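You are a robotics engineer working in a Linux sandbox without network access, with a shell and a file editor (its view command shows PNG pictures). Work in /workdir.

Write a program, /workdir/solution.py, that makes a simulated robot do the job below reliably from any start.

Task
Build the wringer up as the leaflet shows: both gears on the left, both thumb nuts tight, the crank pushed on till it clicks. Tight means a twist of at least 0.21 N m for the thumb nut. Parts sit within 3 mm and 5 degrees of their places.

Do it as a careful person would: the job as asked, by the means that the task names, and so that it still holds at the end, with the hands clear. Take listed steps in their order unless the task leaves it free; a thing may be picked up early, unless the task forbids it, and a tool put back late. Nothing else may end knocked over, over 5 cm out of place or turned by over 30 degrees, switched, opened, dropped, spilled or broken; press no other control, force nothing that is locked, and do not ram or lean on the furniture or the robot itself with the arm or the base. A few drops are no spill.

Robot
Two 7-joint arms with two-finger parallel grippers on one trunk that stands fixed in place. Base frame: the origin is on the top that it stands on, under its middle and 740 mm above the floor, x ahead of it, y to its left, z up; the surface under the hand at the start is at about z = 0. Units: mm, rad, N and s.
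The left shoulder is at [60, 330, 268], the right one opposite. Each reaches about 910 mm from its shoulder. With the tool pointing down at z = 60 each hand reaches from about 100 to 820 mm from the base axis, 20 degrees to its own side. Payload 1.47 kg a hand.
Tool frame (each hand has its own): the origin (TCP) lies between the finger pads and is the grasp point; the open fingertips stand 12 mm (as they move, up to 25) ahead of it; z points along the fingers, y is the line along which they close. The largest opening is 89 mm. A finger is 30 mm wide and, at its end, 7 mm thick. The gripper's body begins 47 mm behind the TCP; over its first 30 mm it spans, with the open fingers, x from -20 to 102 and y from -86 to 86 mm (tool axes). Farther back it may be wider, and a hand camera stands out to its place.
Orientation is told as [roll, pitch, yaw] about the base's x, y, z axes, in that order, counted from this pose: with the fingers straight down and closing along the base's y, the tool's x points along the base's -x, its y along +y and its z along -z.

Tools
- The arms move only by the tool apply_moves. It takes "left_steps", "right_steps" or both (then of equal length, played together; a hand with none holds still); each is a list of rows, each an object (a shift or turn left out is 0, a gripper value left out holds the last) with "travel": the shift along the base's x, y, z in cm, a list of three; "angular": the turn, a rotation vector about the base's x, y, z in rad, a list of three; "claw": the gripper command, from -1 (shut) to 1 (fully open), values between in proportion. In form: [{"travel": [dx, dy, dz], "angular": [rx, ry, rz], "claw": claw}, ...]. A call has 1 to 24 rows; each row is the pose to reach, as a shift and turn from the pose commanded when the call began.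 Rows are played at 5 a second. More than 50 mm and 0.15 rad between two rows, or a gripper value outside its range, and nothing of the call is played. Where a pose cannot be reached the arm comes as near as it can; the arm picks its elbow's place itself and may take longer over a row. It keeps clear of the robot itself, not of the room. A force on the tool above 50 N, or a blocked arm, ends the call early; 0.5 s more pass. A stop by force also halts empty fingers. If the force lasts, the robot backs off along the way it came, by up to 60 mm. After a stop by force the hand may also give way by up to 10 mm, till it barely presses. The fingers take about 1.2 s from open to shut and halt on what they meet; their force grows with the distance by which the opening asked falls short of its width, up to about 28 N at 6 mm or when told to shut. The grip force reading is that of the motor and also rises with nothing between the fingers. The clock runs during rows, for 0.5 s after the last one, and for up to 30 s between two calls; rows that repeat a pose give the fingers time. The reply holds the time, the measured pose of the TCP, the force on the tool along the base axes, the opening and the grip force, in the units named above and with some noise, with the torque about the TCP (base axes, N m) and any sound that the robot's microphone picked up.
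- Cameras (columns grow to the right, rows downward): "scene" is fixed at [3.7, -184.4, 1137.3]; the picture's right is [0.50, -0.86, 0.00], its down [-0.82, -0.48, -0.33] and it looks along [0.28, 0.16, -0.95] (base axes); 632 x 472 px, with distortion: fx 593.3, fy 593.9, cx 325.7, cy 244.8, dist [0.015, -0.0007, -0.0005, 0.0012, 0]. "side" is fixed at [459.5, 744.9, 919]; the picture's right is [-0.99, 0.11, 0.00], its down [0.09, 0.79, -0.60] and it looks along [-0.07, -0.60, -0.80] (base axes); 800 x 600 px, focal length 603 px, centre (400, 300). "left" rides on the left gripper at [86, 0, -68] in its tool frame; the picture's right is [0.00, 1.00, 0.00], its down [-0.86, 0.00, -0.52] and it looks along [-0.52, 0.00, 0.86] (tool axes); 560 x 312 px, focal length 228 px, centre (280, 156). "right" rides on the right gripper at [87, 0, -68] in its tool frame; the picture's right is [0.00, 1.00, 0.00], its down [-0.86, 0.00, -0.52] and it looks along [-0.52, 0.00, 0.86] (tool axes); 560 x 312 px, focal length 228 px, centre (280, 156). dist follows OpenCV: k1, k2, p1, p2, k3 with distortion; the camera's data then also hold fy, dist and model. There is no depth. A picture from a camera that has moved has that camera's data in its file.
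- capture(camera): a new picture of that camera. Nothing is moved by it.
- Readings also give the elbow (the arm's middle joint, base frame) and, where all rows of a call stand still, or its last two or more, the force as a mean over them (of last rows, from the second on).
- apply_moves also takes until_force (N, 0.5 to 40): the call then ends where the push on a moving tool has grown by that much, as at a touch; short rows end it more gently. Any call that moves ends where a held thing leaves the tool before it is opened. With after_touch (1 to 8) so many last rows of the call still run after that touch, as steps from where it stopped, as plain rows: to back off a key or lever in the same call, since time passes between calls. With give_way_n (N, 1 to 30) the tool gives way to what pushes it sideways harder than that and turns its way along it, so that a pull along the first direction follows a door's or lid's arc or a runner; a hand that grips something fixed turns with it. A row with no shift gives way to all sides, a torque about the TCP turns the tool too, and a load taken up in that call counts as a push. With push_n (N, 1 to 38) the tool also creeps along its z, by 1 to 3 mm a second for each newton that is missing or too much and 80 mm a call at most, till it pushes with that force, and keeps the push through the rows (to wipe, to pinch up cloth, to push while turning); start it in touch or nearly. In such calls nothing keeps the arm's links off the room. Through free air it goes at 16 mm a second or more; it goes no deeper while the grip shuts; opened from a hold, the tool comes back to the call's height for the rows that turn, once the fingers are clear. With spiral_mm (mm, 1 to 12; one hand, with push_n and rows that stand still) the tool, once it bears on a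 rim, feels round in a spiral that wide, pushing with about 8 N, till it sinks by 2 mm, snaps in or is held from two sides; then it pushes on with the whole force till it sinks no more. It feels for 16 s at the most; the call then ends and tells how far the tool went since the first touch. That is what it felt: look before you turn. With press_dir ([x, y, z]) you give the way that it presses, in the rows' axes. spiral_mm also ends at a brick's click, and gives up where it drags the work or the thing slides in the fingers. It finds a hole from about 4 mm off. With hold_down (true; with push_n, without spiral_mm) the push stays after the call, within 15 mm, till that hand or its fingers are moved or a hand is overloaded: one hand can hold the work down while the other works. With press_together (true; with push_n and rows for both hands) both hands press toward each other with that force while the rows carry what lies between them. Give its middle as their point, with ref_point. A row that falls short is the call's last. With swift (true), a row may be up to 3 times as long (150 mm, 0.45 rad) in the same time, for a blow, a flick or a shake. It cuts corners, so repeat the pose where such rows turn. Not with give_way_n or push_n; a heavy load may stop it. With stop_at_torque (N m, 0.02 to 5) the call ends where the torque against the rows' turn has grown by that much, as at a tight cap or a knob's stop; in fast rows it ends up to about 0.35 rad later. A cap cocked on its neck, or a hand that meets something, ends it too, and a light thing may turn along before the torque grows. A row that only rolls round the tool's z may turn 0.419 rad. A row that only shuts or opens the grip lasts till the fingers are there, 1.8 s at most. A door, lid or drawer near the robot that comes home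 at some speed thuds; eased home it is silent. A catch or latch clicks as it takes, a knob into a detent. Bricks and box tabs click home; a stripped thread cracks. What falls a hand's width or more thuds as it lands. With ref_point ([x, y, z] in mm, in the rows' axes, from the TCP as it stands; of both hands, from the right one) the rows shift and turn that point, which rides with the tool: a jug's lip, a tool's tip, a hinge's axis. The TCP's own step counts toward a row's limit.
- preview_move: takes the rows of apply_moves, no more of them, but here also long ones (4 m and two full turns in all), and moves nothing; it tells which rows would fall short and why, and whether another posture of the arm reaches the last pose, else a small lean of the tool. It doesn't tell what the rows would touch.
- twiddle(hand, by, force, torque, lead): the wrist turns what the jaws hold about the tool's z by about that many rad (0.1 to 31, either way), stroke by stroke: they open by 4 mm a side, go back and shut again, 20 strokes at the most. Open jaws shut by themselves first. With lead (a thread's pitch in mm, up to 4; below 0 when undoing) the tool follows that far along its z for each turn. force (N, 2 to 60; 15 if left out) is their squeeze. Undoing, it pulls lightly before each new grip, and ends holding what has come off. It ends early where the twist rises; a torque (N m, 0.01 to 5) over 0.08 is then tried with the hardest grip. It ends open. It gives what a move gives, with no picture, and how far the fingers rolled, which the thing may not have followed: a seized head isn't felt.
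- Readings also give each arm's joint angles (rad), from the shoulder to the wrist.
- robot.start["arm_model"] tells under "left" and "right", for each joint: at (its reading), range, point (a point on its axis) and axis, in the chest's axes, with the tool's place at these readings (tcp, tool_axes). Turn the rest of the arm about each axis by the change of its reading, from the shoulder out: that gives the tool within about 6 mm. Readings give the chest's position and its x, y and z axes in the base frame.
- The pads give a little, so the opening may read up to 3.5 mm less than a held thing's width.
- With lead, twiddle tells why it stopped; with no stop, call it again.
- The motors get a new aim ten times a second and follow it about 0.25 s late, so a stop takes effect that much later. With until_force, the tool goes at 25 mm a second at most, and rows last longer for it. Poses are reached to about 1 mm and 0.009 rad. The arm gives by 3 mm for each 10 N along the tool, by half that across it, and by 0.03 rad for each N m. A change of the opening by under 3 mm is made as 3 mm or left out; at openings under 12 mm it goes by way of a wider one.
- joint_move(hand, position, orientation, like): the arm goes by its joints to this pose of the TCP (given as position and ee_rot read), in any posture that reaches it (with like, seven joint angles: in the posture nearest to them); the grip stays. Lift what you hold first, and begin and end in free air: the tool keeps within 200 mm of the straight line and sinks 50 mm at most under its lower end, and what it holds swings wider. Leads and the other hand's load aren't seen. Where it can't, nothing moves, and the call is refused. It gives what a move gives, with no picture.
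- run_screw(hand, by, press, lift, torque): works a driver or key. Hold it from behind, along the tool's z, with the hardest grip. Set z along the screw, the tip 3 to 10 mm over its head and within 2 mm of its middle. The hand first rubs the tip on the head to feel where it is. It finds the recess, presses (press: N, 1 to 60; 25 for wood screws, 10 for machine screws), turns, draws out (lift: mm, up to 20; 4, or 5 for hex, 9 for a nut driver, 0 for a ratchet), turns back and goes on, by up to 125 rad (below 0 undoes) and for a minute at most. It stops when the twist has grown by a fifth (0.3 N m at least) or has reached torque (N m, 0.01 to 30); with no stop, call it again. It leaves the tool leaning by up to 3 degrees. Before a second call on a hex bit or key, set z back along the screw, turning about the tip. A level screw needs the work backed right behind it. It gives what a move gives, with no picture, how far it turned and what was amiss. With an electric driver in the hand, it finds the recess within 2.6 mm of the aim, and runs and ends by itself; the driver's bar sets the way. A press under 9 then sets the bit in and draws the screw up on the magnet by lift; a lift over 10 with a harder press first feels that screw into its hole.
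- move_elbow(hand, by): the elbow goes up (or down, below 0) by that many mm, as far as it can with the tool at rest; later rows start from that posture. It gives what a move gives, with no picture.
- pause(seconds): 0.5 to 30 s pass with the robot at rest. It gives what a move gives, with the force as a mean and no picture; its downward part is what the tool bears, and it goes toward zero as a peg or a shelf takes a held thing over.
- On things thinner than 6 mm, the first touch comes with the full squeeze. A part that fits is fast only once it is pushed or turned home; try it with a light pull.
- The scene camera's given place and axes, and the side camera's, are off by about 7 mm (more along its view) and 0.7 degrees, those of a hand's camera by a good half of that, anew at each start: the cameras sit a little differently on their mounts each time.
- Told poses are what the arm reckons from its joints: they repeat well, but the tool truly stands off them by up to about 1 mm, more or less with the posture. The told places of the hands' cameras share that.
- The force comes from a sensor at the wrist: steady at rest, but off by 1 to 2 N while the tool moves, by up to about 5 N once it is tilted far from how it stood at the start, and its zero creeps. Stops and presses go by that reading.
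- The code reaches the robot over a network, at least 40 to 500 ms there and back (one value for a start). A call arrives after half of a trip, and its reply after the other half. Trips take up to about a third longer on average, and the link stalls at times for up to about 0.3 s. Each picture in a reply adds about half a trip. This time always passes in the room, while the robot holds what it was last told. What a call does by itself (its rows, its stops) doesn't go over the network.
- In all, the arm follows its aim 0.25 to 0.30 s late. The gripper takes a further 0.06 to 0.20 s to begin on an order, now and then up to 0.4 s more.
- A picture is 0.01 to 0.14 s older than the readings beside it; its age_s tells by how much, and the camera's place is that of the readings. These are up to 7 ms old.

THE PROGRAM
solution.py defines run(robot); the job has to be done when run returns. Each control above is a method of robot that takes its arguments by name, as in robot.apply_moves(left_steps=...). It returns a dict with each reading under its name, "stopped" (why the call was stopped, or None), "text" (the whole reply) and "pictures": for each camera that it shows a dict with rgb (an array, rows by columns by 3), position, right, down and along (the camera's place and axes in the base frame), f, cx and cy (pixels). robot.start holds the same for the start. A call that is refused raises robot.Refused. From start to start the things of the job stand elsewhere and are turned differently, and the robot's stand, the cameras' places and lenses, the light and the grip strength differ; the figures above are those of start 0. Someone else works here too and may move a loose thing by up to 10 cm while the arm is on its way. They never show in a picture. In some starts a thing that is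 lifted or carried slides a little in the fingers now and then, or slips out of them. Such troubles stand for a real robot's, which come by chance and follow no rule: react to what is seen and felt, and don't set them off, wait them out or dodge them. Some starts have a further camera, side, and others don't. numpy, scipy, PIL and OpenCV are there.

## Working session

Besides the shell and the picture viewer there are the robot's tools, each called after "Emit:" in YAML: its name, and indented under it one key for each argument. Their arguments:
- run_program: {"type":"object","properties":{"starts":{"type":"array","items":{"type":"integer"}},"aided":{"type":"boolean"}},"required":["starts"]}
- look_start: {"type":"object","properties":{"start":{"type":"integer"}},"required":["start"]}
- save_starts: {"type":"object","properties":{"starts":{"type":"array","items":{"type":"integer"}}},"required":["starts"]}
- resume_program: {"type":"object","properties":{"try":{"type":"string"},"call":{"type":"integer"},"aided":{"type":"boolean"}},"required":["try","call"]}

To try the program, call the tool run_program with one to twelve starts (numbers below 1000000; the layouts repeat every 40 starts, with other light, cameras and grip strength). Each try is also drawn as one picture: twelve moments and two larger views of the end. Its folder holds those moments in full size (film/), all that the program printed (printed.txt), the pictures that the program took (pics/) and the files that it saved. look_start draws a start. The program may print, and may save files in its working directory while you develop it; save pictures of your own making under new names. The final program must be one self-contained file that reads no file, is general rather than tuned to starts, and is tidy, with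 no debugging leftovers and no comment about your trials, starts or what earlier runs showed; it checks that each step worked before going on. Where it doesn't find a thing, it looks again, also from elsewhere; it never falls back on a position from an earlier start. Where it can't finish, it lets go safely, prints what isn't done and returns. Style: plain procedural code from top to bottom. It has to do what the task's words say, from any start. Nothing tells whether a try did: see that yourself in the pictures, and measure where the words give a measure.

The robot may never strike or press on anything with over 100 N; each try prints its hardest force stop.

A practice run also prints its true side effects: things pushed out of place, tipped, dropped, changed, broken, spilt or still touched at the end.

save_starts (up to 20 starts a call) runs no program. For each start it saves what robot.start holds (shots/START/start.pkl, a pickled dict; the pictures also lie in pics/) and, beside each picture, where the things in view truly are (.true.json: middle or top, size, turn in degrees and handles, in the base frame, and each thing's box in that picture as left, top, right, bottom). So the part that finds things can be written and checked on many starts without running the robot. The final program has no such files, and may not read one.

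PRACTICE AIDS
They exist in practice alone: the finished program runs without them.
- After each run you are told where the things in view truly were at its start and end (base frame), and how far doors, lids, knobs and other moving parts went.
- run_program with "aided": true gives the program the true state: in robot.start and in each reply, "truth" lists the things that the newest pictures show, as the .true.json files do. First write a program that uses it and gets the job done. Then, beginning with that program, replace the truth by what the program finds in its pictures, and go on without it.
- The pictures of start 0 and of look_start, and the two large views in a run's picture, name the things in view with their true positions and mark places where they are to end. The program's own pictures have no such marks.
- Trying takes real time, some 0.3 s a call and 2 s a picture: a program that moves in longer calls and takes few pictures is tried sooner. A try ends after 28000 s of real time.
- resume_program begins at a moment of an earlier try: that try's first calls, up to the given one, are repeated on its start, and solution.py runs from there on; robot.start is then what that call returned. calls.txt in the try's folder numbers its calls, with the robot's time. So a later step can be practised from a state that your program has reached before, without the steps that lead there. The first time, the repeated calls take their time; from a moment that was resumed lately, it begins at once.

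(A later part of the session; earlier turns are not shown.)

```bash
cd /workdir && cat src/45_map.py
```

```text
# ---------------------------------------------------------------- the map of the table

RAISED = range(12, 180, 13)


def new_part(kind, place=None):
    """A thing in the map. It is sided once touch has told which of two ends that look alike is its top."""
    return Record(kind=kind, shape=kind.shape, pose=place, hand=None, taken=None, home=None, support=0,
                  sure=False, fitted=False, sided=False)


def end_over(kind):
    return shift(z=kind.shape.high[2] + kind.shape.low[2]) @ turn(X, 180)


def is_large(kind):
    return np.max(kind.shape.high - kind.shape.low) > 60


def heading_of(matrix):
    return np.degrees(np.arctan2(-matrix[0, 1], matrix[1, 1]))


def over_frame(point):
    return (np.abs(carry(invert(world.frame.pose), point)) < FRAME.shape.high)[:2].all()


def tall_things(without=None):
    return [thing for thing in obstacles(without) if carry(thing.pose, corners(thing.shape))[:, 2].max() > 27]


def map_cells(height):
    xs, ys = np.arange(0, 800, MAP_CELL), world.frame.pose[1, 3] + np.arange(-WORK_SPAN, WORK_SPAN, MAP_CELL)
    return np.stack(np.broadcast_arrays(xs[:, None], ys, float(height)), 2)


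def overhead(views, height, level=0, tint=None):
    """The mean of the views as seen from straight above, sharp at a height over a level.

    It leaves out the known things, and all that is not seen against the table.
    """
    points, total, weights, count = map_cells(level + height), 0, 1e-9, 0
    for view in views:
        pixels, depth = project(view, points)
        behind = (on_level(view, pixels.reshape(-1, 2), 0).reshape(points.shape) - points[0, 0]) / MAP_CELL
        weight = warp(open_ground(view, obstacles(), level, tint), pixels) * warp(world.table, behind[..., 1::-1])
        weight = (weight * (depth > 50) * (300 / np.maximum(depth, 100)) ** 2)[..., None]
        total = total + weight * warp(develop(*view.exposure).rgb, pixels)
        weights, count = weights + weight, count + (weight[..., 0] > 0.01)
    return Record(known=count > bool(level), likeness={}, glare=0,
                  hsv=cv2.cvtColor(np.float32(total / weights), cv2.COLOR_RGB2HSV))


def map_top(views):
    """Notes which cells of the map lie on the table."""
    world.table = np.ones(map_cells(0).shape[:2], bool)
    plan, brush = overhead(views, 0), np.ones((5, 5), np.uint8)
    grey = cv2.erode(np.uint8(plan.known & (plan.hsv[..., 1] < 0.3)), brush)
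    outline = max(cv2.findContours(grey, cv2.RETR_EXTERNAL, cv2.CHAIN_APPROX_SIMPLE)[0], key=cv2.contourArea)
    top = np.int32(cv2.boxPoints(cv2.minAreaRect(outline)).round())
    world.table = cv2.erode(cv2.fillConvexPoly(0 * grey, top, 1), brush) > 0


def map_hazards():
    """Notes over which cells a dropped part may fall off the table, or end where the fingers can't get at it."""
    cells = map_cells(0)
    over_pan = (np.abs(carry(invert(world.frame.pose), cells))[..., :2] < (70, 95)).all(2)
    at_leaflet = distance(LEAFLET_STAND, carry(invert(world.leaflet.pose), cells.reshape(-1, 3))) < 25
    hazards = ~world.table | over_pan | at_leaflet.reshape(over_pan.shape) | (from_columns(cells) < 100)
    world.hazards = cv2.GaussianBlur(np.float32(hazards), (0, 0), 25 / MAP_CELL)


def patch_scores(views, kind, level):
    """For each cell of the map, how much it looks like the middle of a patch of a kind's colour and size."""
    lie = rested(kind, kind.rests[0], 0 if level else kind.rack)
    points = carry(lie, hulls(kind.shape)[kind.shape.tint == kind.tint])
    extent, large = np.ptp(points, axis=(0, 1))[:2], is_large(kind)
    plan = overhead(views, points[..., 2].mean() if large else 10, level, kind.tint)
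    bright = brightness(plan, kind.tint)
    if kind.tint in (WHITE, CREAM):
        bright = np.clip(bright - np.median(bright[plan.known]), -0.2, 1)
    bright, extent = np.float32(bright * plan.known), extent if large else np.minimum(extent, 20)
    scores = []
    for angle in range(0, 180, 6 if large else 180):
        core, whole = (cv2.fillConvexPoly(np.zeros((121, 121), np.float32), np.int32(
            cv2.boxPoints(((60, 60), extent / MAP_CELL + rim, angle)).round()), 1) for rim in (0, 9))
        scores.append(cv2.filter2D(bright, -1, core / core.sum() - 0.7 * (whole - core) / (whole - core).sum()))
    bearers = [world.frame] + world.racks + [part for part in world.parts if part.sure]
    borne = not level or room(map_cells(level), 0.45 * extent.max() + 18, bearers) < 0
    return np.max(scores, 0) * borne


def leads(views, kind, levels):
    """Places on these levels where a part of a kind may lie, the likeliest first."""
    scores, cells, places = np.array([patch_scores(views, kind, level) for level in levels]), map_cells(0), []
    while len(places) < 12 and scores.max() > 0.08:
        index, *cell = np.unravel_index(scores.argmax(), scores.shape)
        places.append(cells[tuple(cell)] + levels[index] * Z)
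        scores[:, np.linalg.norm(cells - cells[tuple(cell)], axis=2) < (40 if is_large(kind) else 26)] = 0
    return places


def showing(views, thing, most=4):
    """The nearest views in which a good part of the thing is in sight."""
    points = carry(thing.pose, balls(thing.shape)[:, :3])
    shares = [in_sight(view, points, tall_things(thing)).mean() for view in views]
    ranges = [apart(view.camera, thing.pose) / max(share, 0.01) for view, share in zip(views, shares)]
    return [views[index] for index in np.argsort(ranges)[:most] if shares[index] > 0.3]


def examine(views, part, reaches=(5, 3, 2), spread=None):
    """Fits a part to the views that show it; without a spread in its own axes, it keeps its height and tilt."""
    views, part.support = showing(views, part), 0
    if views:
        pivot = pose(middle(part), part.pose[:3, :3])
        if spread is None:
            pivot = pose(middle(part)) @ turn(Z, heading_of(part.pose))
            spread = leeway((6, 6, 2), (0.7, 2, 4)) if part.kind is BOARD else leeway((6, 6, 0.4), (0.5, 0.5, 10))
        result = fit(views, part, spread, reaches, pivot, others=tall_things(part), view_spread=(0.6, 0.08))
        part.pose, part.support = result.pose, result.support
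        part.pose = shift(z=max(-lowest(part), 0)) @ part.pose


def end_for_end(part):
    """A part like this one, turned half round the middle of what has its colour."""
    points = hulls(part.shape)[part.shape.tint == part.kind.tint]
    about = pose(carry(part.pose, (points.min((0, 1)) + points.max((0, 1))) / 2))
    return new_part(part.kind, about @ HALF_TURNS[1] @ invert(about) @ part.pose)


def guesses(views, place, kinds):
    """Parts of these kinds, lying in any way near a place, fitted to the views; the best first."""
    sightings, level = [], place[2]
    for view, kind in itertools.product(views, kinds):
        free, slide = open_ground(view, obstacles(), level, kind.tint), 38 if is_large(kind) else 22
        rests = [Z] if kind is PAN and world.upturned else kind.rests
        for down, height in itertools.product(rests, {level or kind.rack, level}):
            angles = np.arange(0, max(kind.turns, 1) if down @ Z < -0.99 else 360, 10)
            score, found = detect(view, kind, free, place, rested(kind, down, height), angles, slide)
            sightings.append((score, new_part(kind, found)))
    parts = [part for _, part in sorted(sightings, key=lambda sighting: -sighting[0])[:6 * len(views)]]
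    for part in list(parts):
        examine(views, part)
        if part.kind.turns == 360:
            parts.append(end_for_end(part))
            examine(views, parts[-1])
    return sorted(parts, key=lambda part: -part.support - 0.04 * part.pose[2, 2])


def from_things(part, things):
    """The gap between a part and the nearest of these things."""
    rows = balls(part.shape)
    return min((distance(thing.shape, carry(invert(thing.pose) @ part.pose, rows[:, :3])) - rows[:, 3]).min()
               for thing in things)


def propped(views, part, tries):
    """The part at any height and tilt, as where it leans on something, that suits the views best."""
    size = part.shape.high - part.shape.low
    spread = np.concatenate([np.full(3, 8), np.minimum(22 / np.sqrt(size @ size - size ** 2), 0.4)])
    if part.kind.twins is ROLLS:
        spread[4] = 1e-3
    for share in np.linspace(1, 0.3, tries):
        about = pose(middle(part), part.pose[:3, :3])
        stray = nudge(about, share * spread * world.dice.normal(size=6)) @ invert(about)
        trial = new_part(part.kind, stray @ part.pose)
        examine(views, trial, (8, 5, 3, 2), spread)
        if (trial.support > part.support and from_things(trial, tall_things()) > -3
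                and (from_things(trial, obstacles() + world.racks) < 4 or trial.support > part.support + 0.25)):
            part = trial
    return part


def identify(views, place, kinds, fallen):
    """The part that suits the views best near a place; a fallen one need not lie flat."""
    parts = guesses(views, place, kinds)
    if not fallen or len(views) < 2 or parts[0].support > 0.88:
        return parts[0]
    best = propped(views, max((propped(views, part, 10) for part in parts[:4]), key=lambda part: part.support), 30)
    return best if best.support > max(parts[0].support + 0.06, 0.72) else parts[0]


def unfitted(kind):
    return [part for part in world.parts if part.kind is kind and not part.fitted]


def missing(kinds):
    return [part for part in world.parts if part.kind in kinds and not part.sure]


def is_known(found):
    return any(np.linalg.norm(middle(found) - middle(part)) < 14 for part in world.parts if part.sure)


def claim(found):
    """Enters a sighting in the map, with the rack that it lies on. What has nothing to lean on lies flat."""
    for part in missing([found.kind])[:1]:
        first_sight, kept = part.pose is None, part.pose[:3, 2] @ found.pose[:3, 2] if part.sided else 0
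        part.pose, part.support, part.sure = found.pose, found.support, True
        if part.kind.turns == 180 and part.pose[1, 1] < 0:
            part.pose = part.pose @ HALF_TURNS[1]
        level = pose(part.pose[:3, 3]) @ turn(Z, heading_of(part.pose))
        if first_sight and part.kind.rack and middle(part)[2] - np.ptp(corners(part.shape)[:, 2]) / 2 > 6:
            world.racks.append(Record(shape=CRADLE if part.kind in (DRIVEN, TOP) else RACK, pose=level))
        elif part.pose[2, 2] > 0.98 and lowest(part) < 5 and from_things(part, obstacles(part) + world.racks) > 5:
            part.pose = pose(middle(part) * [1, 1, 0]) @ turn(Z, heading_of(level)) @ rested(part.kind, -Z)
        part.sided = abs(kept) > 0.7
        if kept < -0.7:
            part.pose = part.pose @ end_over(part.kind)


def look_closely(place, kinds):
    """Looks at a place, from up to three sides, till it is clear what lies there; gives the views."""
    views, fallen = [], any(part.pose is not None for part in missing(kinds))
    for enough in (np.inf if fallen else 0.86, 0.74, 0.62):
        more = view_from(plan_look(place + 10 * Z, 280 if is_large(kinds[0]) else 200, 25, views))
        if not more:
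            break
        views += more
        found = identify(views, place, kinds, fallen)
        if is_known(found):
            break
        if found.support > enough:
            claim(found)
        if not 0.25 + 0.1 * len(views) - 0.15 * fallen < found.support <= enough:
            break
    return views


def follow_leads(views, levels=(0,)):
    fresh = []
    for kinds in FAMILIES:
        if views and missing(kinds):
            for place in leads(views, kinds[0], levels)[:len(missing(kinds)) + 2]:
                if missing(kinds) and room(place[None] + 12 * Z, 0, [part for part in world.parts if part.sure]) > 4:
                    fresh += look_closely(place, kinds)
    return fresh


def survey(centre, scatter):
    """Views of the whole table from high above."""
    views = []
    for hand in HANDS:
        side = np.sign(world.arms[hand].shoulder[1])
        for x, y in ((190, 560), (470, 500), (470, 170), (200, 130)):
            target = np.array([x, centre + side * y, 0]) + world.dice.uniform(-1, 1, 3) * [scatter, scatter, 0]
            views += view_from(sorted(aims(hand, target, ((450, 85), (520, 70))), key=effort))
        park(hand)
    return views


def calibrate(views):
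    """Looks at the frame from very different sides, to learn how the cameras sit on the hands."""
    for hand in HANDS:
        plans = aims(hand, middle(world.frame), ((290, 55), (300, 85), (380, 45), (480, 35)))
        chosen = sorted(plans, key=effort)[:1]
        while len(chosen) < min(5, len(plans)):
            chosen.append(max(plans, key=lambda plan: min(
                np.linalg.norm(difference(plan.path[0], other.path[0])[1]) for other in chosen) - 0.5 * plan.cost))
        views += [view for plan in chosen for view in view_from([plan])]
        park(hand)
    result = fit(views, world.frame, leeway((5, 5, 0.6), (0.05, 0.05, 2)), (6, 4, 3, 2, 2), others=[world.leaflet],
                 view_spread=(0.5, 0.08), mount_spread=((3, 3, 6), 0.4))
    world.frame.pose, world.mounts = result.pose, result.mounts
    for view in views:
        view.camera = view.told @ world.mounts[view.hand]


def map_table():
    """Finds the frame, the leaflet and the parts. What lies beyond them is kept clear of, unseen."""
    world.unknown = [Record(shape=solid([box(220, 1200, -1500, 1500, 0, 270, DARK)]), pose=np.eye(4))]
    for hand in HANDS:
        park(hand)
    views = []
    for scatter in (0, 80, 120):
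        views += survey(0, scatter)
        frame = search_upright(views, FRAME, np.arange(150, 650, 10), np.arange(-600, 600, 10))
        x, y = frame.pose[:2, 3]
        leaflet = search_upright(views, LEAFLET, x + np.arange(100, 500, 10), y + np.arange(-300, 300, 10))
        if min(frame.support, leaflet.support) > 0.4:
            break
    else:
        raise Setback("the frame and its leaflet were not found")
    world.frame = Record(shape=FRAME.shape, pose=frame.pose)
    world.leaflet = Record(shape=LEAFLET_STAND, pose=leaflet.pose)
    world.unknown = [Record(shape=solid([box(220, 1200, side * WORK_SPAN, side * 2000, 0, 270, DARK)]), pose=shift(y=y))
                     for side in BOTH]
    world.fixtures += [world.frame, world.leaflet]
    calibrate(views)
    map_top(views)
    map_hazards()
    world.unknown = [zone for zone, rim in zip(world.unknown, (-8, 8)) if world.table[:, rim].any()]
    world.parts = [new_part(kind) for kind in KINDS for _ in range(kind.count)]
    follow_leads(follow_leads(views))


def look_around(thing, sides):
    views = []
    for _ in range(sides):
        views += view_from(plan_look(middle(thing) * [1, 1, 0] + 30 * Z, 360, 110, views))
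    return views


def find_again(part):
    """Looks for a part where it was last known to be, and then all over the table and on the frame."""
    for sides, scatter in ((1, 0), (3, 0), (3, 40), (4, 80), (4, 120))[0 if part.pose is not None else 2:]:
        views = survey(np.clip(world.frame.pose[1, 3], -200, 200), scatter) if scatter else []
        views += look_around(world.frame if scatter else part, sides)
        for levels in ((0,), RAISED)[:sides]:
            follow_leads(views, levels)
            if part.sure:
                return
    raise Loss(f"the {part.kind.name} was not found")
```

```bash
cd /workdir && cat src/00_head.py src/35_move.py; cat build.sh; cat dev.py
```

```text
"""Builds the bench wringer in the order of its leaflet.

The hand cameras find the frame and the parts and fit solid models to their edges. One hand carries
each part to just above its place, both cameras measure it there against the frame, and it goes in
under a force guard. Lengths are in mm, poses are 4 x 4 matrices in the base frame.
"""
import contextlib
import functools
import itertools
from types import SimpleNamespace as Record

import cv2
import numpy as np
from scipy.ndimage import map_coordinates
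from scipy.sparse.csgraph import shortest_path
from scipy.spatial.transform import Rotation

HANDS = ("left", "right")
OTHER = {"left": "right", "right": "left"}
X, Y, Z = np.eye(3)
FINGERS_DOWN = np.diag([-1.0, 1.0, -1.0])
WIDE_OPEN = 89.0
EDGE_STEP = 1.2
MAP_CELL = 2.5
WORK_SPAN = 570
BOTH = (1, -1)
PAIRS = list(itertools.product(BOTH, BOTH))
HOLE, STEEL, DARK, GREEN, BRASS, BLUE, RED, ORANGE, TAN, CREAM, WHITE = range(11)

world = Record()


class Setback(Exception):
    """A move or a step did not work out."""


class Loss(Setback):
    """A part is nowhere to be seen."""


class Refusal(Setback):
    """The robot declined a call, and nothing moved."""


# ---------------------------------------------------------------- moving

def act(control, **arguments):
    """Calls a control of the robot, and notices when a carried part is gone."""
    try:
        world.reading = getattr(world.robot, control)(**arguments)
    except world.robot.Refused as reason:
        raise Refusal(str(reason)) from reason
    world.sounds += "".join(line for line in world.reading["text"].split("\n") if line.startswith("heard"))
    if control in ("joint_move", "twiddle") or world.reading["stopped"]:
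        world.commanded = {hand: tool_of(hand) for hand in HANDS}
    for hand, part in world.load.items():
        gone = "left the tool" in (world.reading["stopped"] or "") and opening_of(hand) < 2
        if part is not None and (gone or opening_of(hand) < part.width - 6):
            let_go(part, sure=False)
            raise Setback(f"the {part.kind.name} left the {hand} hand")
    return world.reading


def let_go(part, sure):
    """Enters in the map that a part is no longer held."""
    world.load[part.hand] = None
    part.pose, part.hand, part.sure = tool_of(part.hand) @ part.grip, None, sure


def glide(hand, target, step=25.0, guard=None, **options):
    """Moves the tool in a straight line; tells whether it arrived without a stop."""
    if guard:
        options["until_force"] = guard
    while True:
        start = world.commanded[hand]
        travel, spin = difference(start, target)
        count = int(max(np.linalg.norm(travel) / step, np.linalg.norm(spin) / 0.08)) + 1
        shares = np.arange(1, min(count, 24) + 1) / count
        rows = [{"travel": (travel * share / 10).tolist(), "angular": (spin * share).tolist()} for share in shares]
        expected = blend(start, target, shares[-1])
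        stopped = act("apply_moves", **{hand + "_steps": rows}, **options)["stopped"]
        arrived = not stopped and apart(tool_of(hand), expected) < 6
        world.commanded[hand] = blend(expected, tool_of(hand), 0.3 if arrived else 1)
        if not arrived or count <= 24:
            return arrived


def set_opening(hand, width):
    claw = float(np.clip(2 * width / WIDE_OPEN - 1, -1, 1))
    act("apply_moves", **{hand + "_steps": [{"claw": claw}] * 2})


def travel(plan, attempts):
    """Brings a hand by its joints to the start of a planned track; tells whether it got there.

    Where the robot refuses a move, or takes another posture than the one asked, the way is planned anew.
    """
    hand, longest, refusals = plan.hand, np.inf, 0
    for attempt in range(attempts):
        if np.abs(joints_of(hand) - plan.track[0]).max() < 0.02:
            return True
        if refusals > 1 and plan is not world.parking[hand]:
            break
        stops = route(hand, plan.track[0], longest, 110 + 40 * attempt)
        for joints in stops:
            tool, start = tool_poses(world.arms[hand], joints[None])[0], joints_of(hand)
            angles = Rotation.from_matrix(tool[:3, :3] @ FINGERS_DOWN).as_euler("xyz")
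            try:
                reply = act("joint_move", hand=hand, position=tool[:3, 3].tolist(), orientation=angles.tolist(),
                            like=joints.tolist())
            except Refusal:
                longest = max(0.6 * stride(joints - start), 0.45)
                refusals += np.allclose(joints, plan.track[0])
                break
            world.trail[hand], longest = world.trail[hand][-5:] + [start], np.inf
            if reply["stopped"]:
                raise Setback(f"the {hand} arm was stopped on its way: {reply['stopped']}")
            if np.allclose(joints, plan.track[0]):
                return True
            if np.abs(joints_of(hand) - joints).max() > 0.7:
                break
    return False


def go(plan):
    """Brings a hand to the start of a planned track, with the other arm out of the way."""
    hand, other = plan.hand, OTHER[plan.hand]
    if between(*placed_balls(hand, plan.track, plan.rows), *other_arm(hand)).min() < 0:
        park(other)
    if travel(plan, 3):
        return
    if not world.way_out[other]:
        park(other)
    if not travel(plan, 7):
        world.misses.append(plan)
        raise Setback(f"no clear way for the {hand} arm")


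def park(hand):
    """Parks an arm; where it is hemmed in, the other one gives way, and then it draws straight back."""
    for attempts, retreat in ((3, 0), (5, 0), (5, 40), (7, 40)):
        if retreat:
            glide(hand, pose(retreat * unit(Z - tool_of(hand)[:3, 2])) @ world.commanded[hand], 8, guard=6)
        if travel(world.parking[hand], attempts):
            return
        if not world.way_out[OTHER[hand]]:
            travel(world.parking[OTHER[hand]], attempts)
    raise Setback(f"no clear way for the {hand} arm")


def plan_parking(hand):
    track, rows = PARKED[None], hand_balls(WIDE_OPEN)
    return Record(hand=hand, path=tool_poses(world.arms[hand], track), track=track, rows=rows,
                  balls=claimed(hand, track, rows))


def camera_pose(target, reach, heading, dip, roll=0):
    """A camera that looks at the target from a distance, along a heading and so many degrees downward."""
    level = pose(rotation=np.column_stack([-Y, -Z, X]))
    return pose(target) @ turn(Z, heading) @ turn(Y, dip) @ level @ turn(Z, roll) @ shift(z=-reach)


def aim(hand, camera, company=None):
    """A plan that puts a hand's camera at this pose, or None."""
    tool = camera @ invert(world.lenses[hand] @ world.mounts[hand])
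    return posture(hand, [tool], hand_balls(WIDE_OPEN), obstacles() + world.unknown + [CLUTTER], TRANSIT_GAP, company)


def aims(hand, target, stances, company=None):
    """The plans that look at a target from all round, for pairs of distance and dip."""
    cameras = [camera_pose(target, reach, heading, dip, roll)
               for (reach, dip), heading, roll in itertools.product(stances, range(0, 360, 45), (0, 180))]
    return list(filter(None, (aim(hand, camera, company) for camera in cameras)))


def effort(plan):
    return plan.cost + 0.15 * np.abs(plan.track[0] - joints_of(plan.hand)).max()


def go_to_any(plans):
    """Opens the hand at the first of these plans that can be reached; gives that hand in a list, or none."""
    for plan in plans[:4]:
        with contextlib.suppress(Setback):
            go(plan)
            if opening_of(plan.hand) < WIDE_OPEN - 4:
                set_opening(plan.hand, WIDE_OPEN)
            return [plan.hand]
    return []


def view_from(plans):
    return snap(*go_to_any(plans))


def wake_up(robot):
    start = robot.start
    world.robot, world.reading, world.dice = robot, start, np.random.default_rng(0)
    world.arms = {hand: model_arm(start, hand) for hand in HANDS}
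    world.mounts, world.load = {hand: np.eye(4) for hand in HANDS}, dict.fromkeys(HANDS)
    world.lenses = {hand: invert(tool_of(hand)) @ told_camera(start["pictures"][hand]) for hand in HANDS}
    world.optics = {hand: {"focal": picture["f"], "centre": np.array([picture["cx"], picture["cy"]]) - 0.5,
                           "size": np.array(picture["rgb"].shape[1::-1])}
                    for hand, picture in start["pictures"].items()}
    world.parts, world.racks, world.unknown, world.fixtures = [], [], [], [Record(shape=MAST, pose=np.eye(4))]
    world.way_out, world.trail, world.misses, world.sounds = dict.fromkeys(HANDS), dict.fromkeys(HANDS, []), [], ""
    world.commanded, world.upturned = {hand: tool_of(hand) for hand in HANDS}, False
    world.parking = {hand: plan_parking(hand) for hand in HANDS}


#!/bin/bash
# usage: build.sh [extra files...]  -> solution.py
cd /workdir; cat src/[0-9]*.py "$@" > solution.py; python3 -m py_compile solution.py && wc -l solution.py


# ======== development only
import pickle, time, traceback, base64, zlib, io, sys
RESUME = None
_log = open('log.txt', 'w'); _shots = []; _n = [0]
np.set_printoptions(suppress=True, precision=1, linewidth=200)
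def say(*a):
    _log.write(f"[{_n[0]} {world.reading['time']:.0f}] " + ' '.join(str(x) for x in a) + '\n'); _log.flush()
def rv(m): return np.r_[m[:3, 3], np.degrees(Rotation.from_matrix(m[:3, :3]).as_rotvec())]
class Spy:
    def __init__(s, r): s.r, s.start, s.Refused = r, r.start, r.Refused
    def __getattr__(s, name):
        def call(**k):
            try: r = getattr(s.r, name)(**k)
            except s.r.Refused as e:
                say('REFUSED', name, k.get('hand'), str(e)[:300])
                if name == 'joint_move':
                    h = k['hand']; g = pose(k['position'], Rotation.from_euler('xyz', k['orientation']).as_matrix() @ FINGERS_DOWN); tr, sp = difference(tool_of(h), g)
                    say('   from', joints_of(h).round(2).tolist(), 'to', np.round(k['like'], 2).tolist(), 'other', joints_of(OTHER[h]).round(2).tolist(), rv(g))
                    try: say('   preview', s.r.preview_move(**{h + '_steps': [{'travel': (tr / 10).tolist(), 'angular': sp.tolist()}]})['text'][:600].replace('\n', ' / ')); _n[0] += 1
                    except s.r.Refused as e2: say('   preview refused', str(e2)[:200])
                raise
            _n[0] += 1
            if name == 'capture':
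                h = k['camera']; _shots.append((_n[0], h, {**r['pictures'][h], 'rgb': cv2.imencode('.png', r['pictures'][h]['rgb'])[1]}, {a: b for a, b in world.reading.items() if a not in ('pictures', 'text')}, r.get('truth')))
            else:
                extra = [l for l in r['text'].split('\n') if not l.startswith(('time:', 'left_', 'right_', 'chest', 'left joints allow', 'right joints allow', 'head pan', 'hardest press', 'stops so far'))]
                if r['stopped'] or extra:
                    h = k.get('hand') or ('left' if 'left_steps' in k else 'right')
                    say('  ', name, h, r[h + '_position'], r[h + '_ft_force'], r[h + '_gripper_width'], '|', ' / '.join(extra)[:400] or r['stopped'])
            return r
        return call
class _P(pickle.Pickler):
    def persistent_id(s, o):
        for i, k in enumerate(KINDS + [FRAME]):
            if o is k: return ('k', i)
            if o is k.shape: return ('s', i)
class _U(pickle.Unpickler):
    def persistent_load(s, p): k = (KINDS + [FRAME])[p[1]]; return k if p[0] == 'k' else k.shape
def _state():
    f = io.BytesIO(); _P(f).dump({k: v for k, v in vars(world).items() if k not in ('robot', 'reading')}); return zlib.compress(f.getvalue())
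def _restore(b): vars(world).update(_U(io.BytesIO(zlib.decompress(b))).load())
_marks = []
def _err(p):
    c = [t for s in _shots[-2:] if s[0] >= _n[0] - 1 for t in s[4] or [] if t['name'].startswith(p.kind.name)]
    if not c: return ''
    m = middle(p); t = min(c, key=lambda t: np.linalg.norm(t['centre'] - m))
    return f"ERR {m - t['centre']} yaw {t['yaw']} tilt {t.get('tilt')}"
def _wrap(name, after, before=None):
    f = globals()[name]
    def g(*a, **k):
        t = time.process_time(); m = before(*a, **k) if before else None
        if name in ('measure_grip', 'inspect', 'pick_up', 'look_closely', 'find_again'): _marks.append((name, _n[0], _state()))
        r = f(*a, **k); x = after(r, m, *a, **k)
        if x is not None: say(name, x, f'cpu {time.process_time() - t:.1f}')
        return r
    globals()[name] = g
def _step_start(step):
    say('=====', step.name); open(f'ck_{STEPS.index(step):02d}_{_n[0]}.bin', 'wb').write(_state())
_wrap('do_step', lambda r, m, s: 'ok', _step_start)
_wrap('identify', lambda r, m, v, p, k, f: f'{len(v)} views at {p}: {r.kind.name} {r.support:.2f} {middle(r)} up {r.pose[2, :3]}')
_wrap('calibrate', lambda r, m, v: f"{rv(world.frame.pose)} {rv(world.mounts['left'])} {rv(world.mounts['right'])}")
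_wrap('pick_up', lambda r, m, p, plan: f'{p.kind.name} {plan.hand} sup {p.support:.2f} moved {(p.pose - m)[:3, 3]} width {p.width} cost {plan.cost:.1f} lean {np.degrees(np.arccos(min(1, -plan.path[0][2, 2]))):.0f}', lambda p, plan: p.pose)
_wrap('put_down', lambda r, m, p, plan: f'{p.kind.name} at {plan.path[-1][:3, 3]}')
_wrap('measure_grip', lambda r, m, p, h: f'{len(h)} sup {p.support:.2f} change {rv(invert(m) @ p.grip)} at {rv(invert(world.frame.pose) @ p.pose)} {_err(p)}', lambda p, h: p.grip)
_wrap('post_watcher', lambda r, m, p, plan: f'{r} cam {(outlook(r[0]).camera[:3, 3] - middle(p)).round()}')
_fits = []
_wrap('fit_to_frame', lambda r, *a, **k: _fits.append(r))
_wrap('inspect', lambda r, m, p, s, h: f'{rv(invert(p.pose) @ next((x.pose for x in _fits[::-1] if x.support == p.support), p.pose))} sup {p.support:.2f} {_err(p)}')
_wrap('insert', lambda r, m, p, s, *a: f'at {rv(invert(world.frame.pose) @ tool_of(p.hand) @ p.grip)} F {world.reading[p.hand + "_ft_force"]}')
_wrap('plan_relay', lambda r, m, *a: r is not None)
_wrap('drag', lambda r, m, p: f'{r} {p.kind.name} from {m} to {middle(p)}', lambda p: middle(p))
_wrap('plan_rescue', lambda r, m, *a: r is not None)
_wrap('route', lambda r, m, *a: 'none' if len(r) == 0 else None)
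_wrap('examine', lambda r, m, v, p, *a: f'{p.support:.2f} {(p.pose - m)[:3, 3]}' if a and a[0] == (4, 3, 2) else None, lambda v, p, *a: p.pose)
_wrap('find_again', lambda r, m, p: p.kind.name)
_print = print
def print(*a): say('PRINT', *a); _print(*a)
_run = run
def run(robot):
    global wake_up, map_table
    t = time.time(); world.reading = robot.start
    if RESUME:
        def wake_up(r):
            _restore(base64.b64decode(RESUME[2])); world.robot = r; _n[0] = RESUME[1]; del STEPS[:RESUME[0]]
            world.reading = r.pause(seconds=0.5); world.commanded = {h: tool_of(h) for h in HANDS}
            for p in world.parts: p.shape = p.kind.shape
            map_hazards(); world.upturned = getattr(world, 'upturned', False)
            for p in world.parts: p.taken = getattr(p, 'taken', None)
            if not hasattr(world, 'trail'): world.trail = dict.fromkeys(HANDS, [])
            for a in world.arms.values(): a.limits = np.clip(a.limits, *USUAL_RANGE)
            world.parking = {h: plan_parking(h) for h in HANDS}
        def map_table(): pass
    try: _run(Spy(robot))
    except BaseException: say(traceback.format_exc()); _print(traceback.format_exc()[-600:])
    say('END real', round(time.time() - t), 'cpu', round(time.process_time()))
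    pickle.dump((_shots, _marks), open('shots.pkl', 'wb'))
_wrap('tighten', lambda r, m, *a: r)
_wrap('centre_on_nut', lambda r, m, h, s, z: f'{z:.1f} moved {(tool_of(h) - m)[:3, 3]}', lambda h, s, z: tool_of(h))
def _tilts(tag):
    snap(*HANDS)
    th = {(t['name'], tuple(t['centre'])): t for s in _shots[-2:] for t in s[4] or []}
    f = np.round(world.frame.pose[:3, 3], -1)
    say('TILTS', tag, [(n.split()[-2 if 'roller' in n or 'crank' in n else -1][:6], (np.array(c) - f).astype(int).tolist(), t.get('tilt')) for (n, c), t in sorted(th.items()) if n.startswith(('pressure', 'driven', 'top roller', 'crank'))])
_wrap('crank_offset', lambda r, m, *a: np.round(r, 1))
def _final():
    for k in range(2):
        target = carry(world.frame.pose, np.array([0, (110, -110)[k], 148.]))
        h = HANDS[k]; plans = [p for reach in (150, 190) for dip in (5, 15, 30) for roll in (0, 180) for hd in (0, 15, -15) if (p := aim(h, camera_pose(target, reach, (-90, 90)[k] + hd, dip, roll)))]
        view_from(plans); _tilts('end ' + h); park(h)
_retire = retire
def retire(hand):
    _retire(hand)
    if hand == 'right' and world.parts and all(p.fitted and p.sure for p in world.parts): _final()
_wrap('draw_clear', lambda r, m, p, plan: None if r is plan else f'slid {(r.lie - plan.lie)[:3, 3]}')
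_wrap('fit_at_seat', lambda r, m, v, p, s: f'{len(v)} views sup {r.support:.2f} off {rv(invert(world.frame.pose @ s.seat) @ r.pose)}' if len(v) > 2 else None)
_wrap('take_over', lambda r, m, p, s: s.name)
_wrap('dropped_in', lambda r, m, p, s: f'{r} sure {p.sure} at {rv(invert(world.frame.pose @ s.seat) @ p.pose)}' if m != _n[0] else None, lambda p, s: _n[0])
_act0 = act
def act(control, **k):
    before = joints_of(k['hand']) if control == 'joint_move' else None
    try: return _act0(control, **k)
    finally:
        if before is not None and np.abs(joints_of(k['hand']) - before).max() > 1e-9 and (np.abs(joints_of(k['hand']) - k['like']).max() > 0.5):
            say('POSTURE', k['hand'], 'from', before.round(2).tolist(), 'like', np.round(k['like'], 2).tolist(), 'got', joints_of(k['hand']).round(2).tolist(), world.reading['stopped'])
```

```bash
cd /workdir && grep -n "def obstacles" -A12 src/*.py; grep -n "\.sure" src/*.py | wc -l; cat src/30_arm.py
```

```text
src/30_arm.py:113:def obstacles(*without):
src/30_arm.py-114-    lying = [part for part in world.parts if part.sure and part.hand is None]
src/30_arm.py-115-    return world.fixtures + [part for part in lying if all(part is not other for other in without)]
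src/30_arm.py-116-
src/30_arm.py-117-
src/30_arm.py-118-def room(points, radii, things, gap=0.0):
src/30_arm.py-119-    """How far each ball stays from the table and, beyond the gap, from the things."""
src/30_arm.py-120-    flat, size = points.reshape(-1, 3), np.broadcast_to(radii, points.shape[:-1]).reshape(-1)
src/30_arm.py-121-    free, size = flat[:, 2] - size, size + gap
src/30_arm.py-122-    for thing in things:
src/30_arm.py-123-        local = carry(invert(thing.pose), flat)
src/30_arm.py-124-        near = np.maximum(thing.shape.low - local, local - thing.shape.high).max(1) - size < 20
src/30_arm.py-125-        if near.any():
24
# ---------------------------------------------------------------- the arms and the room that they need

# Link, place from the shoulder with all joints at zero, and radius; the left arm is the mirror image.
ARM_BALLS = np.array([
    (0, 0, 0, -290, 68), (0, 0, 0, -230, 47), (0, 0, 0, -190, 47), (0, 0, 0, -150, 47), (1, 0, 0, -100, 47),
    (1, 0, 5, -50, 51), (1, 0, 10, 0, 56), (2, 0, 68, 0, 57), (2, 0, 66, 55, 56), (2, 0, 55, 110, 55),
    (2, 0, 15, 155, 50), (2, 0, 0, 190, 48), (3, 5, 0, 225, 48), (3, 45, 10, 280, 55), (4, 52, -50, 293, 48),
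    (4, 35, -52, 345, 46), (4, 0, -45, 395, 45), (4, -25, -5, 430, 47), (4, -25, 0, 465, 43),
    (5, -25, -20, 510, 32), (5, -25, -48, 550, 27), (5, -25, -48, 590, 28), (5, -25, -35, 635, 42),
    (6, -25, 20, 635, 45), (6, -65, 0, 632, 43), (6, -101, 0, 635, 45), (6, -101, 0, 675, 43),
    (6, -101, 0, 710, 41)])
ARM_LINKS = ARM_BALLS[:, 0]
MAST = solid([rod(2, 0, 0, 60, 0, 160, DARK), box(-90, 35, -45, 45, 150, 260, DARK)]
             + [rod(2, -25 - 0.25 * (z - 204), 0, 35, z - 40, z + 40, DARK) for z in range(280, 720, 80)]
             + [box(-250, 120, -260, 260, 760, 1200, DARK)])
CLUTTER = Record(shape=solid([box(-200, 1200, -1500, 1500, -50, 45, DARK)]), pose=np.eye(4))
PARKED = np.array([1.3, -0.15, -1.9, 1.5, 0, 1.9, 0.7])
TRANSIT_GAP = 20
ARM_GAP = 25
COLUMN_GAP = 9
CARRY_STEP = 70
# Beyond these joint angles the robot tends to take another posture than the one asked.
USUAL_RANGE = np.array([(-4, 4), (-1.25, 4), (-4, 4), (-4, 4), (-2.3, 2.3), (-1.45, 4), (-4, 4)]).T


def model_arm(start, hand):
    model, chest = start["arm_model"][hand], np.array(start["chest position"])
    axes, points = unit(model["axis"]), np.array(model["point"]) + chest
    twists = np.zeros((7, 4, 4))
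    twists[:, :3, :3] = [np.cross(np.eye(3), axis) for axis in axes]
    twists[:, :3, 3] = np.cross(points, axes)
    arm = Record(axes=axes, points=points, twists=twists, at=np.array(model["at"]), shoulder=points[1],
                 limits=np.clip(np.transpose(model["range"]), *USUAL_RANGE),
                 tool=pose(model["tcp"] + chest, squared_up(model["tool_axes"])))
    places = ARM_BALLS[:, 1:4] * [1, -np.sign(arm.shoulder[1]), 1] + arm.shoulder
    upright = link_poses(arm, np.zeros((1, 7)))[0]
    arm.balls = np.array([[*carry(invert(upright[link]), place), 1] for link, place in zip(ARM_LINKS, places)])
    return arm


def link_poses(arm, joints):
    angles = (joints - arm.at)[:, :, None, None]
    steps = np.eye(4) + np.sin(angles) * arm.twists + (1 - np.cos(angles)) * (arm.twists @ arm.twists)
    links = np.tile(np.eye(4), (len(joints), 8, 1, 1))
    for index in range(7):
        links[:, index + 1] = links[:, index] @ steps[:, index]
    return links


def tool_poses(arm, joints):
    return link_poses(arm, joints)[:, 7] @ arm.tool


def jacobians(arm, joints):
    links = link_poses(arm, joints)
    tools = links[:, 7] @ arm.tool
    axes = (links[:, :7, :3, :3] @ arm.axes[:, :, None])[..., 0]
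    points = (links[:, :7, :3, :3] @ arm.points[:, :, None])[..., 0] + links[:, :7, :3, 3]
    return tools, np.concatenate([np.cross(axes, tools[:, None, :3, 3] - points) / 300, axes], 2)


def solve(arm, target, joints, rounds, wrap=False):
    """Moves each row of joints the shortest way to the tool pose; also tells which got there in good shape."""
    for _ in range(rounds):
        tools, columns = jacobians(arm, joints)
        error = np.hstack([(target[:3, 3] - tools[:, :3, 3]) / 300,
                           Rotation.from_matrix(target[:3, :3] @ tools[:, :3, :3].transpose(0, 2, 1)).as_rotvec()])
        square = columns.transpose(0, 2, 1) @ columns
        there = np.abs(error).max(1) < 1e-3
        if there.all():
            break
        step = (columns @ np.linalg.solve(square + 1e-3 * np.eye(6), error[..., None]))[..., 0]
        joints = joints + step * np.minimum(1, 0.5 / np.maximum(np.abs(step).max(1, keepdims=True), 1e-9))
        if wrap:
            joints[:, ::2] = (joints[:, ::2] + np.pi) % (2 * np.pi) - np.pi
            joints[:, 1::2] = np.clip(joints[:, 1::2], *arm.limits[:, 1::2])
    inside = ((joints > arm.limits[0] + 0.07) & (joints < arm.limits[1] - 0.07)).all(1)
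    return joints, there & inside & (np.linalg.eigvalsh(square)[:, 0] > 0.1 ** 2)


def joints_of(hand):
    return np.array(world.reading[hand + "_joint angles"])


def tool_of(hand):
    angles = Rotation.from_euler("xyz", world.reading[hand + "_ee_rot"])
    return pose(world.reading[hand + "_position"], angles.as_matrix() @ FINGERS_DOWN)


def opening_of(hand):
    return float(np.clip(world.reading[hand + "_gripper_width"], 0, WIDE_OPEN))


def hand_balls(width, load=None):
    """The balls of a gripper and of the part in it, in tool axes."""
    rows = balls(gripper(round(width)))
    if load is None:
        return rows
    held = balls(load.shape)
    return np.vstack([rows, np.column_stack([carry(load.grip, held[:, :3]), held[:, 3]])])


def placed_balls(hand, joints, rows):
    """The centres of an arm's balls, followed by those of its hand, for each row of joints; and their radii."""
    arm = world.arms[hand]
    links = link_poses(arm, joints)
    tools = links[:, 7] @ arm.tool
    own = (links[:, ARM_LINKS] @ arm.balls[:, :, None])[..., :3, 0]
    carried = rows[:, :3] @ tools[:, :3, :3].transpose(0, 2, 1) + tools[:, None, :3, 3]
    return np.concatenate([own, carried], 1), np.concatenate([ARM_BALLS[:, 4], rows[:, 3]])


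def obstacles(*without):
    lying = [part for part in world.parts if part.sure and part.hand is None]
    return world.fixtures + [part for part in lying if all(part is not other for other in without)]


def room(points, radii, things, gap=0.0):
    """How far each ball stays from the table and, beyond the gap, from the things."""
    flat, size = points.reshape(-1, 3), np.broadcast_to(radii, points.shape[:-1]).reshape(-1)
    free, size = flat[:, 2] - size, size + gap
    for thing in things:
        local = carry(invert(thing.pose), flat)
        near = np.maximum(thing.shape.low - local, local - thing.shape.high).max(1) - size < 20
        if near.any():
            free[near] = np.minimum(free[near], distance(thing.shape, local[near]) - size[near])
    return free.reshape(points.shape[:-1])


def between(points, radii, others, other_radii):
    """The least gap between two sets of balls, for each row."""
    square = ((points ** 2).sum(-1)[..., None] + (others ** 2).sum(-1)[..., None, :]
              - 2 * points @ others.swapaxes(-1, -2))
    return (np.sqrt(np.maximum(square, 0)) - radii[:, None] - other_radii).min((-1, -2))


def hand_margins(rows):
    """The fingers may come very near to things; the rest of the hand keeps a little more."""
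    return np.where((rows[:, 2] > -55) & (rows[:, 3] < 10), 0.4, 3.5)


def hand_fits(tools, rows, things, gap):
    points = np.array([carry(tool, rows[:, :3]) for tool in tools])
    return room(points, rows[:, 3] + hand_margins(rows), things, gap).min() >= 0


def claimed(hand, joints, rows):
    """The balls that the other arm has to stay out of; it may come nearest to the fixed base."""
    rows = coarse(rows)
    points, radii = placed_balls(hand, joints, rows)
    gaps = np.concatenate([np.minimum(4 + 10 * ARM_LINKS, ARM_GAP), np.full(len(rows), ARM_GAP - 6)])
    return points.reshape(-1, 3), np.tile(radii + gaps, len(joints))


def other_arm(hand):
    other = OTHER[hand]
    return claimed(other, joints_of(other)[None], hand_balls(opening_of(other), world.load[other]))


def own_gap(points, radii):
    """How far the links of an arm stay from each other, for each row of placed balls."""
    links = np.pad(ARM_LINKS, (0, len(radii) - len(ARM_LINKS)), constant_values=7)
    pairs = (links >= 5, links <= 2), (links == 4, links <= 1), (links == 7, (links == 3) | (links == 4))
    return np.min([between(points[:, far], radii[far], points[:, near], radii[near]) for far, near in pairs], 0)


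def from_columns(points):
    """The level distance of points from the nearest of the arms' bases and the mast."""
    axes = [(0, 0)] + [arm.shoulder[:2] for arm in world.arms.values()]
    return np.linalg.norm(points[..., None, :2] - axes, axis=-1).min(-1)


def column_gap(tools, rows):
    """For each pose, how much farther a hand stays from the bases and the mast than the robot itself demands.

    The robot reckons with fingers that are a good deal thicker than they are.
    """
    tools = np.asarray(tools)
    points = rows[:, :3] @ tools[:, :3, :3].transpose(0, 2, 1) + tools[:, None, :3, 3]
    aside = from_columns(points) - np.interp(points[..., 2], (100, 130), (63, 52))
    beyond = points[..., 2] - np.clip(points[..., 2], 36, 300)
    return (np.hypot(np.maximum(aside, 0), beyond) - np.maximum(rows[:, 3], 11)).min(1) - 7


def slack(hand, joints, rows, groups, gap, company=None):
    """For each row of joints, the room left beyond what is needed: to each group of things, and to the robot."""
    points, radii = placed_balls(hand, joints, rows)
    sizes = radii + np.concatenate([np.full(len(ARM_LINKS), 14), hand_margins(rows)])
    moving = slice(np.count_nonzero(ARM_LINKS < 2), None)
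    return np.column_stack([*(room(points[:, moving], sizes[moving], things, gap).min(1) for things in groups),
                            own_gap(points, radii) - 6 - gap / 2,
                            column_gap(tool_poses(world.arms[hand], joints), rows) + 2 - gap,
                            between(points, radii, *(company or world.parking[OTHER[hand]].balls)) - gap / 4])


def posture(hand, path, rows, things, gap, company=None, spare=0.0):
    """The most comfortable joints that take the tool along the poses of path, or None.

    spare is the turn in rad that the last joint has to have left to either side.
    """
    arm = world.arms[hand]
    wrist = path[-1][:3, 3] - 247 * path[-1][:3, 2] - arm.shoulder
    off_columns = column_gap(path, rows).min()
    if np.linalg.norm(wrist) > 725 or off_columns < gap - 2 or not hand_fits(path, rows, things, gap):
        return None
    heading = np.arctan2(wrist[1], wrist[0]) * arm.axes[0, 2]
    seeds = np.array([(heading - 0.5 * swivel, -0.2, swivel, 1.9, roll, bend, spin)
                      for swivel in (0, 0.5, -0.5, 1.3, -1.3) for spin in (-2.1, 0, 2.1)
                      for roll, bend in ((0, 1.5), (1.6, 1.2), (-1.6, 1.2), (0, -0.8))])
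    joints, good = solve(arm, path[-1], seeds, 25, wrap=True)
    track = [joints[good & (np.abs(joints[:, 6]) < arm.limits[1, 6] - spare)]]
    for target in path[-2::-1]:
        if len(track[0]):
            joints, good = solve(arm, target, track[0], 8)
            good &= np.abs(joints - track[0]).max(1) < 0.9
            track = [step[good] for step in [joints] + track]
    track = np.stack(track, 1)
    cost = max(COLUMN_GAP - off_columns, 0)
    for miss in world.misses:
        if miss.hand == hand and (np.abs(miss.path[-1] - path[-1]) < [0.2, 0.2, 0.2, 12]).all():
            track, cost = track[np.abs(track[:, 0] - miss.track[0]).max(1) > 0.25], cost + 4
    cost += (np.abs(track[:, -1]) @ [0.1, 0, 0.6, 0, 0.4, 0, 0.1]
             + 3 * np.maximum(0.35 - np.minimum(track - arm.limits[0], arm.limits[1] - track).min(1), 0).sum(1))
    cost += 0.15 * np.maximum(25 - own_gap(*placed_balls(hand, track[:, -1], rows)), 0) + 2 * (track[:, -1, 3] > 2.75)
    for index in np.argsort(cost)[:20]:
        if slack(hand, track[index], rows, [things], gap, company).min() >= 0:
            return Record(hand=hand, path=path, track=track[index], cost=cost[index], rows=rows)
    return None


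def stride(changes):
    return np.linalg.norm(changes * [1, 1, 1, 1, 0.7, 0.7, 0.4], axis=-1)


def steady(tools, leash):
    """Which poses keep a load about upright and within a leash of the way between the first two."""
    places, tilts = tools[:, :3, 3], np.arccos(np.clip(-tools[:, 2, 2], -1, 1))
    offsets = (places - places[0])[:, :2]
    along = np.clip(offsets @ offsets[1] / (offsets[1] @ offsets[1] + 1), 0, 1)
    astray = np.linalg.norm(offsets - along[:, None] * offsets[1], axis=1)
    return (tilts < tilts[:2].max() + 0.4) & (np.maximum(astray, places[:, 2] - places[:2, 2].max()) < leash)


def detours(arm, start, goal):
    """Postures that hold the tool beside the frame, turned as on the way from one posture to another."""
    found = []
    for share, (x, y) in itertools.product((0.25, 0.75), itertools.product((-135, 0, 135), (-175, 0, 175))):
        joints = (start + share * (goal - start))[None]
        tool = tool_poses(arm, joints)[0]
        tool[:3, 3] = carry(world.frame.pose, np.array([x, y, max(tool[2, 3], 140)]))
        joints, good = solve(arm, tool, joints, 15)
        found += list(joints[good])
    return np.reshape(found, (-1, 7))


def carries(arm, nodes):
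    """For joint moves between each two postures: how far the tool goes, and how far of that over hazards."""
    joints = nodes[:, None] + np.linspace(0, 1, 9)[:, None, None, None] * (nodes - nodes[:, None])
    places = np.array([tool_poses(arm, stage.reshape(-1, 7))[:, :3, 3] for stage in joints])
    below = ((places[1:] + places[:-1]) / 2 - map_cells(0)[0, 0]) / MAP_CELL
    steps = np.linalg.norm(np.diff(places, axis=0), axis=2)
    return np.sum([steps, steps * sample(world.hazards, below[..., 1::-1])], 1).reshape(2, len(nodes), -1)


def route(hand, goal, longest, leash):
    """Postures from here to the goal with clear, straight joint moves between them; none if there is no way.

    longest limits the stride of the first move. Near an end that stands close to something, the way may
    come as close to that. A load is carried in short moves, and round the hazards.
    """
    arm, start = world.arms[hand], joints_of(hand)
    rows, company = hand_balls(opening_of(hand), world.load[hand]), other_arm(hand)
    groups = obstacles(), world.unknown + [CLUTTER]
    nodes = [goal, *world.trail[hand]]
    for end, height in itertools.product((start, goal), (70, 180, 300)):
        nodes.append(solve(arm, shift(z=height) @ tool_poses(arm, end[None])[0], end[None], 10)[0][0])
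    count = 1200 if world.load[hand] else 300
    shares = world.dice.uniform(-0.1, 1.1, (count, 7))
    scatter = world.dice.normal(size=(count, 7)) * np.linspace(0.1, 0.9, count)[:, None]
    nodes = np.vstack([nodes, start + shares * (goal - start) + scatter])
    nodes = np.vstack([start, np.clip(nodes, arm.limits[0] + 0.03, arm.limits[1] - 0.03)])
    if world.load[hand]:
        nodes = np.insert(nodes[steady(tool_poses(arm, nodes), leash)], 2, detours(arm, start, goal), 0)
    free = np.concatenate([slack(hand, nodes[first:first + 30], rows, groups, TRANSIT_GAP, company)
                           for first in range(0, len(nodes), 30)])
    keep = np.flatnonzero((free >= 0).all(1) | (np.arange(len(nodes)) < 2))[:70]
    nodes, free = nodes[keep], np.minimum(free[keep], 0)
    carried, risked = carries(arm, nodes) if world.load[hand] else np.zeros((2, len(nodes), len(nodes)))
    lengths = stride(nodes[:, None] - nodes) + 0.5 + carried / 500 + risked / 35
    lengths[0, stride(nodes - start) > longest] = np.inf

    @functools.cache
    def clear(first, second):
        sweep = np.abs(nodes[second] - nodes[first]) @ [600, 600, 500, 500, 300, 300, 130]
        share = np.linspace(0, 1, int(sweep / 25) + 3)
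        joints = nodes[first] + share[:, None] * (nodes[second] - nodes[first])
        places = tool_poses(arm, joints)[:, :3, 3]
        if (np.linalg.norm(places - places[0] - share[:, None] * (places[-1] - places[0]), axis=1).max() > 170
                or places[:, 2].min() < min(places[0, 2], places[-1, 2]) - 35):
            return False
        covered = np.linalg.norm(places[:, None] - places[[0, -1]], axis=2, keepdims=True)
        allowed = np.minimum((free[[first, second]] - 2 + 0.15 * covered).min(1), 0)
        return all((slack(hand, joints[part::4], rows, groups, TRANSIT_GAP, company) >= allowed[part::4]).all()
                   for part in range(min(4, len(joints))))

    for _ in range(500):
        before = shortest_path(lengths, indices=0, return_predecessors=True)[1]
        if before[1] < 0:
            break
        chain = [1]
        while chain[0]:
            chain.insert(0, before[chain[0]])
        closed = next((leg for leg in itertools.pairwise(chain) if not clear(*sorted(leg))), None)
        if closed is None:
            return np.vstack([np.linspace(*nodes[[first, second]], int(carried[first, second] / CARRY_STEP) + 2)[1:]
                              for first, second in itertools.pairwise(chain)])
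        lengths[closed] = lengths[closed[::-1]] = np.inf
    return []
```

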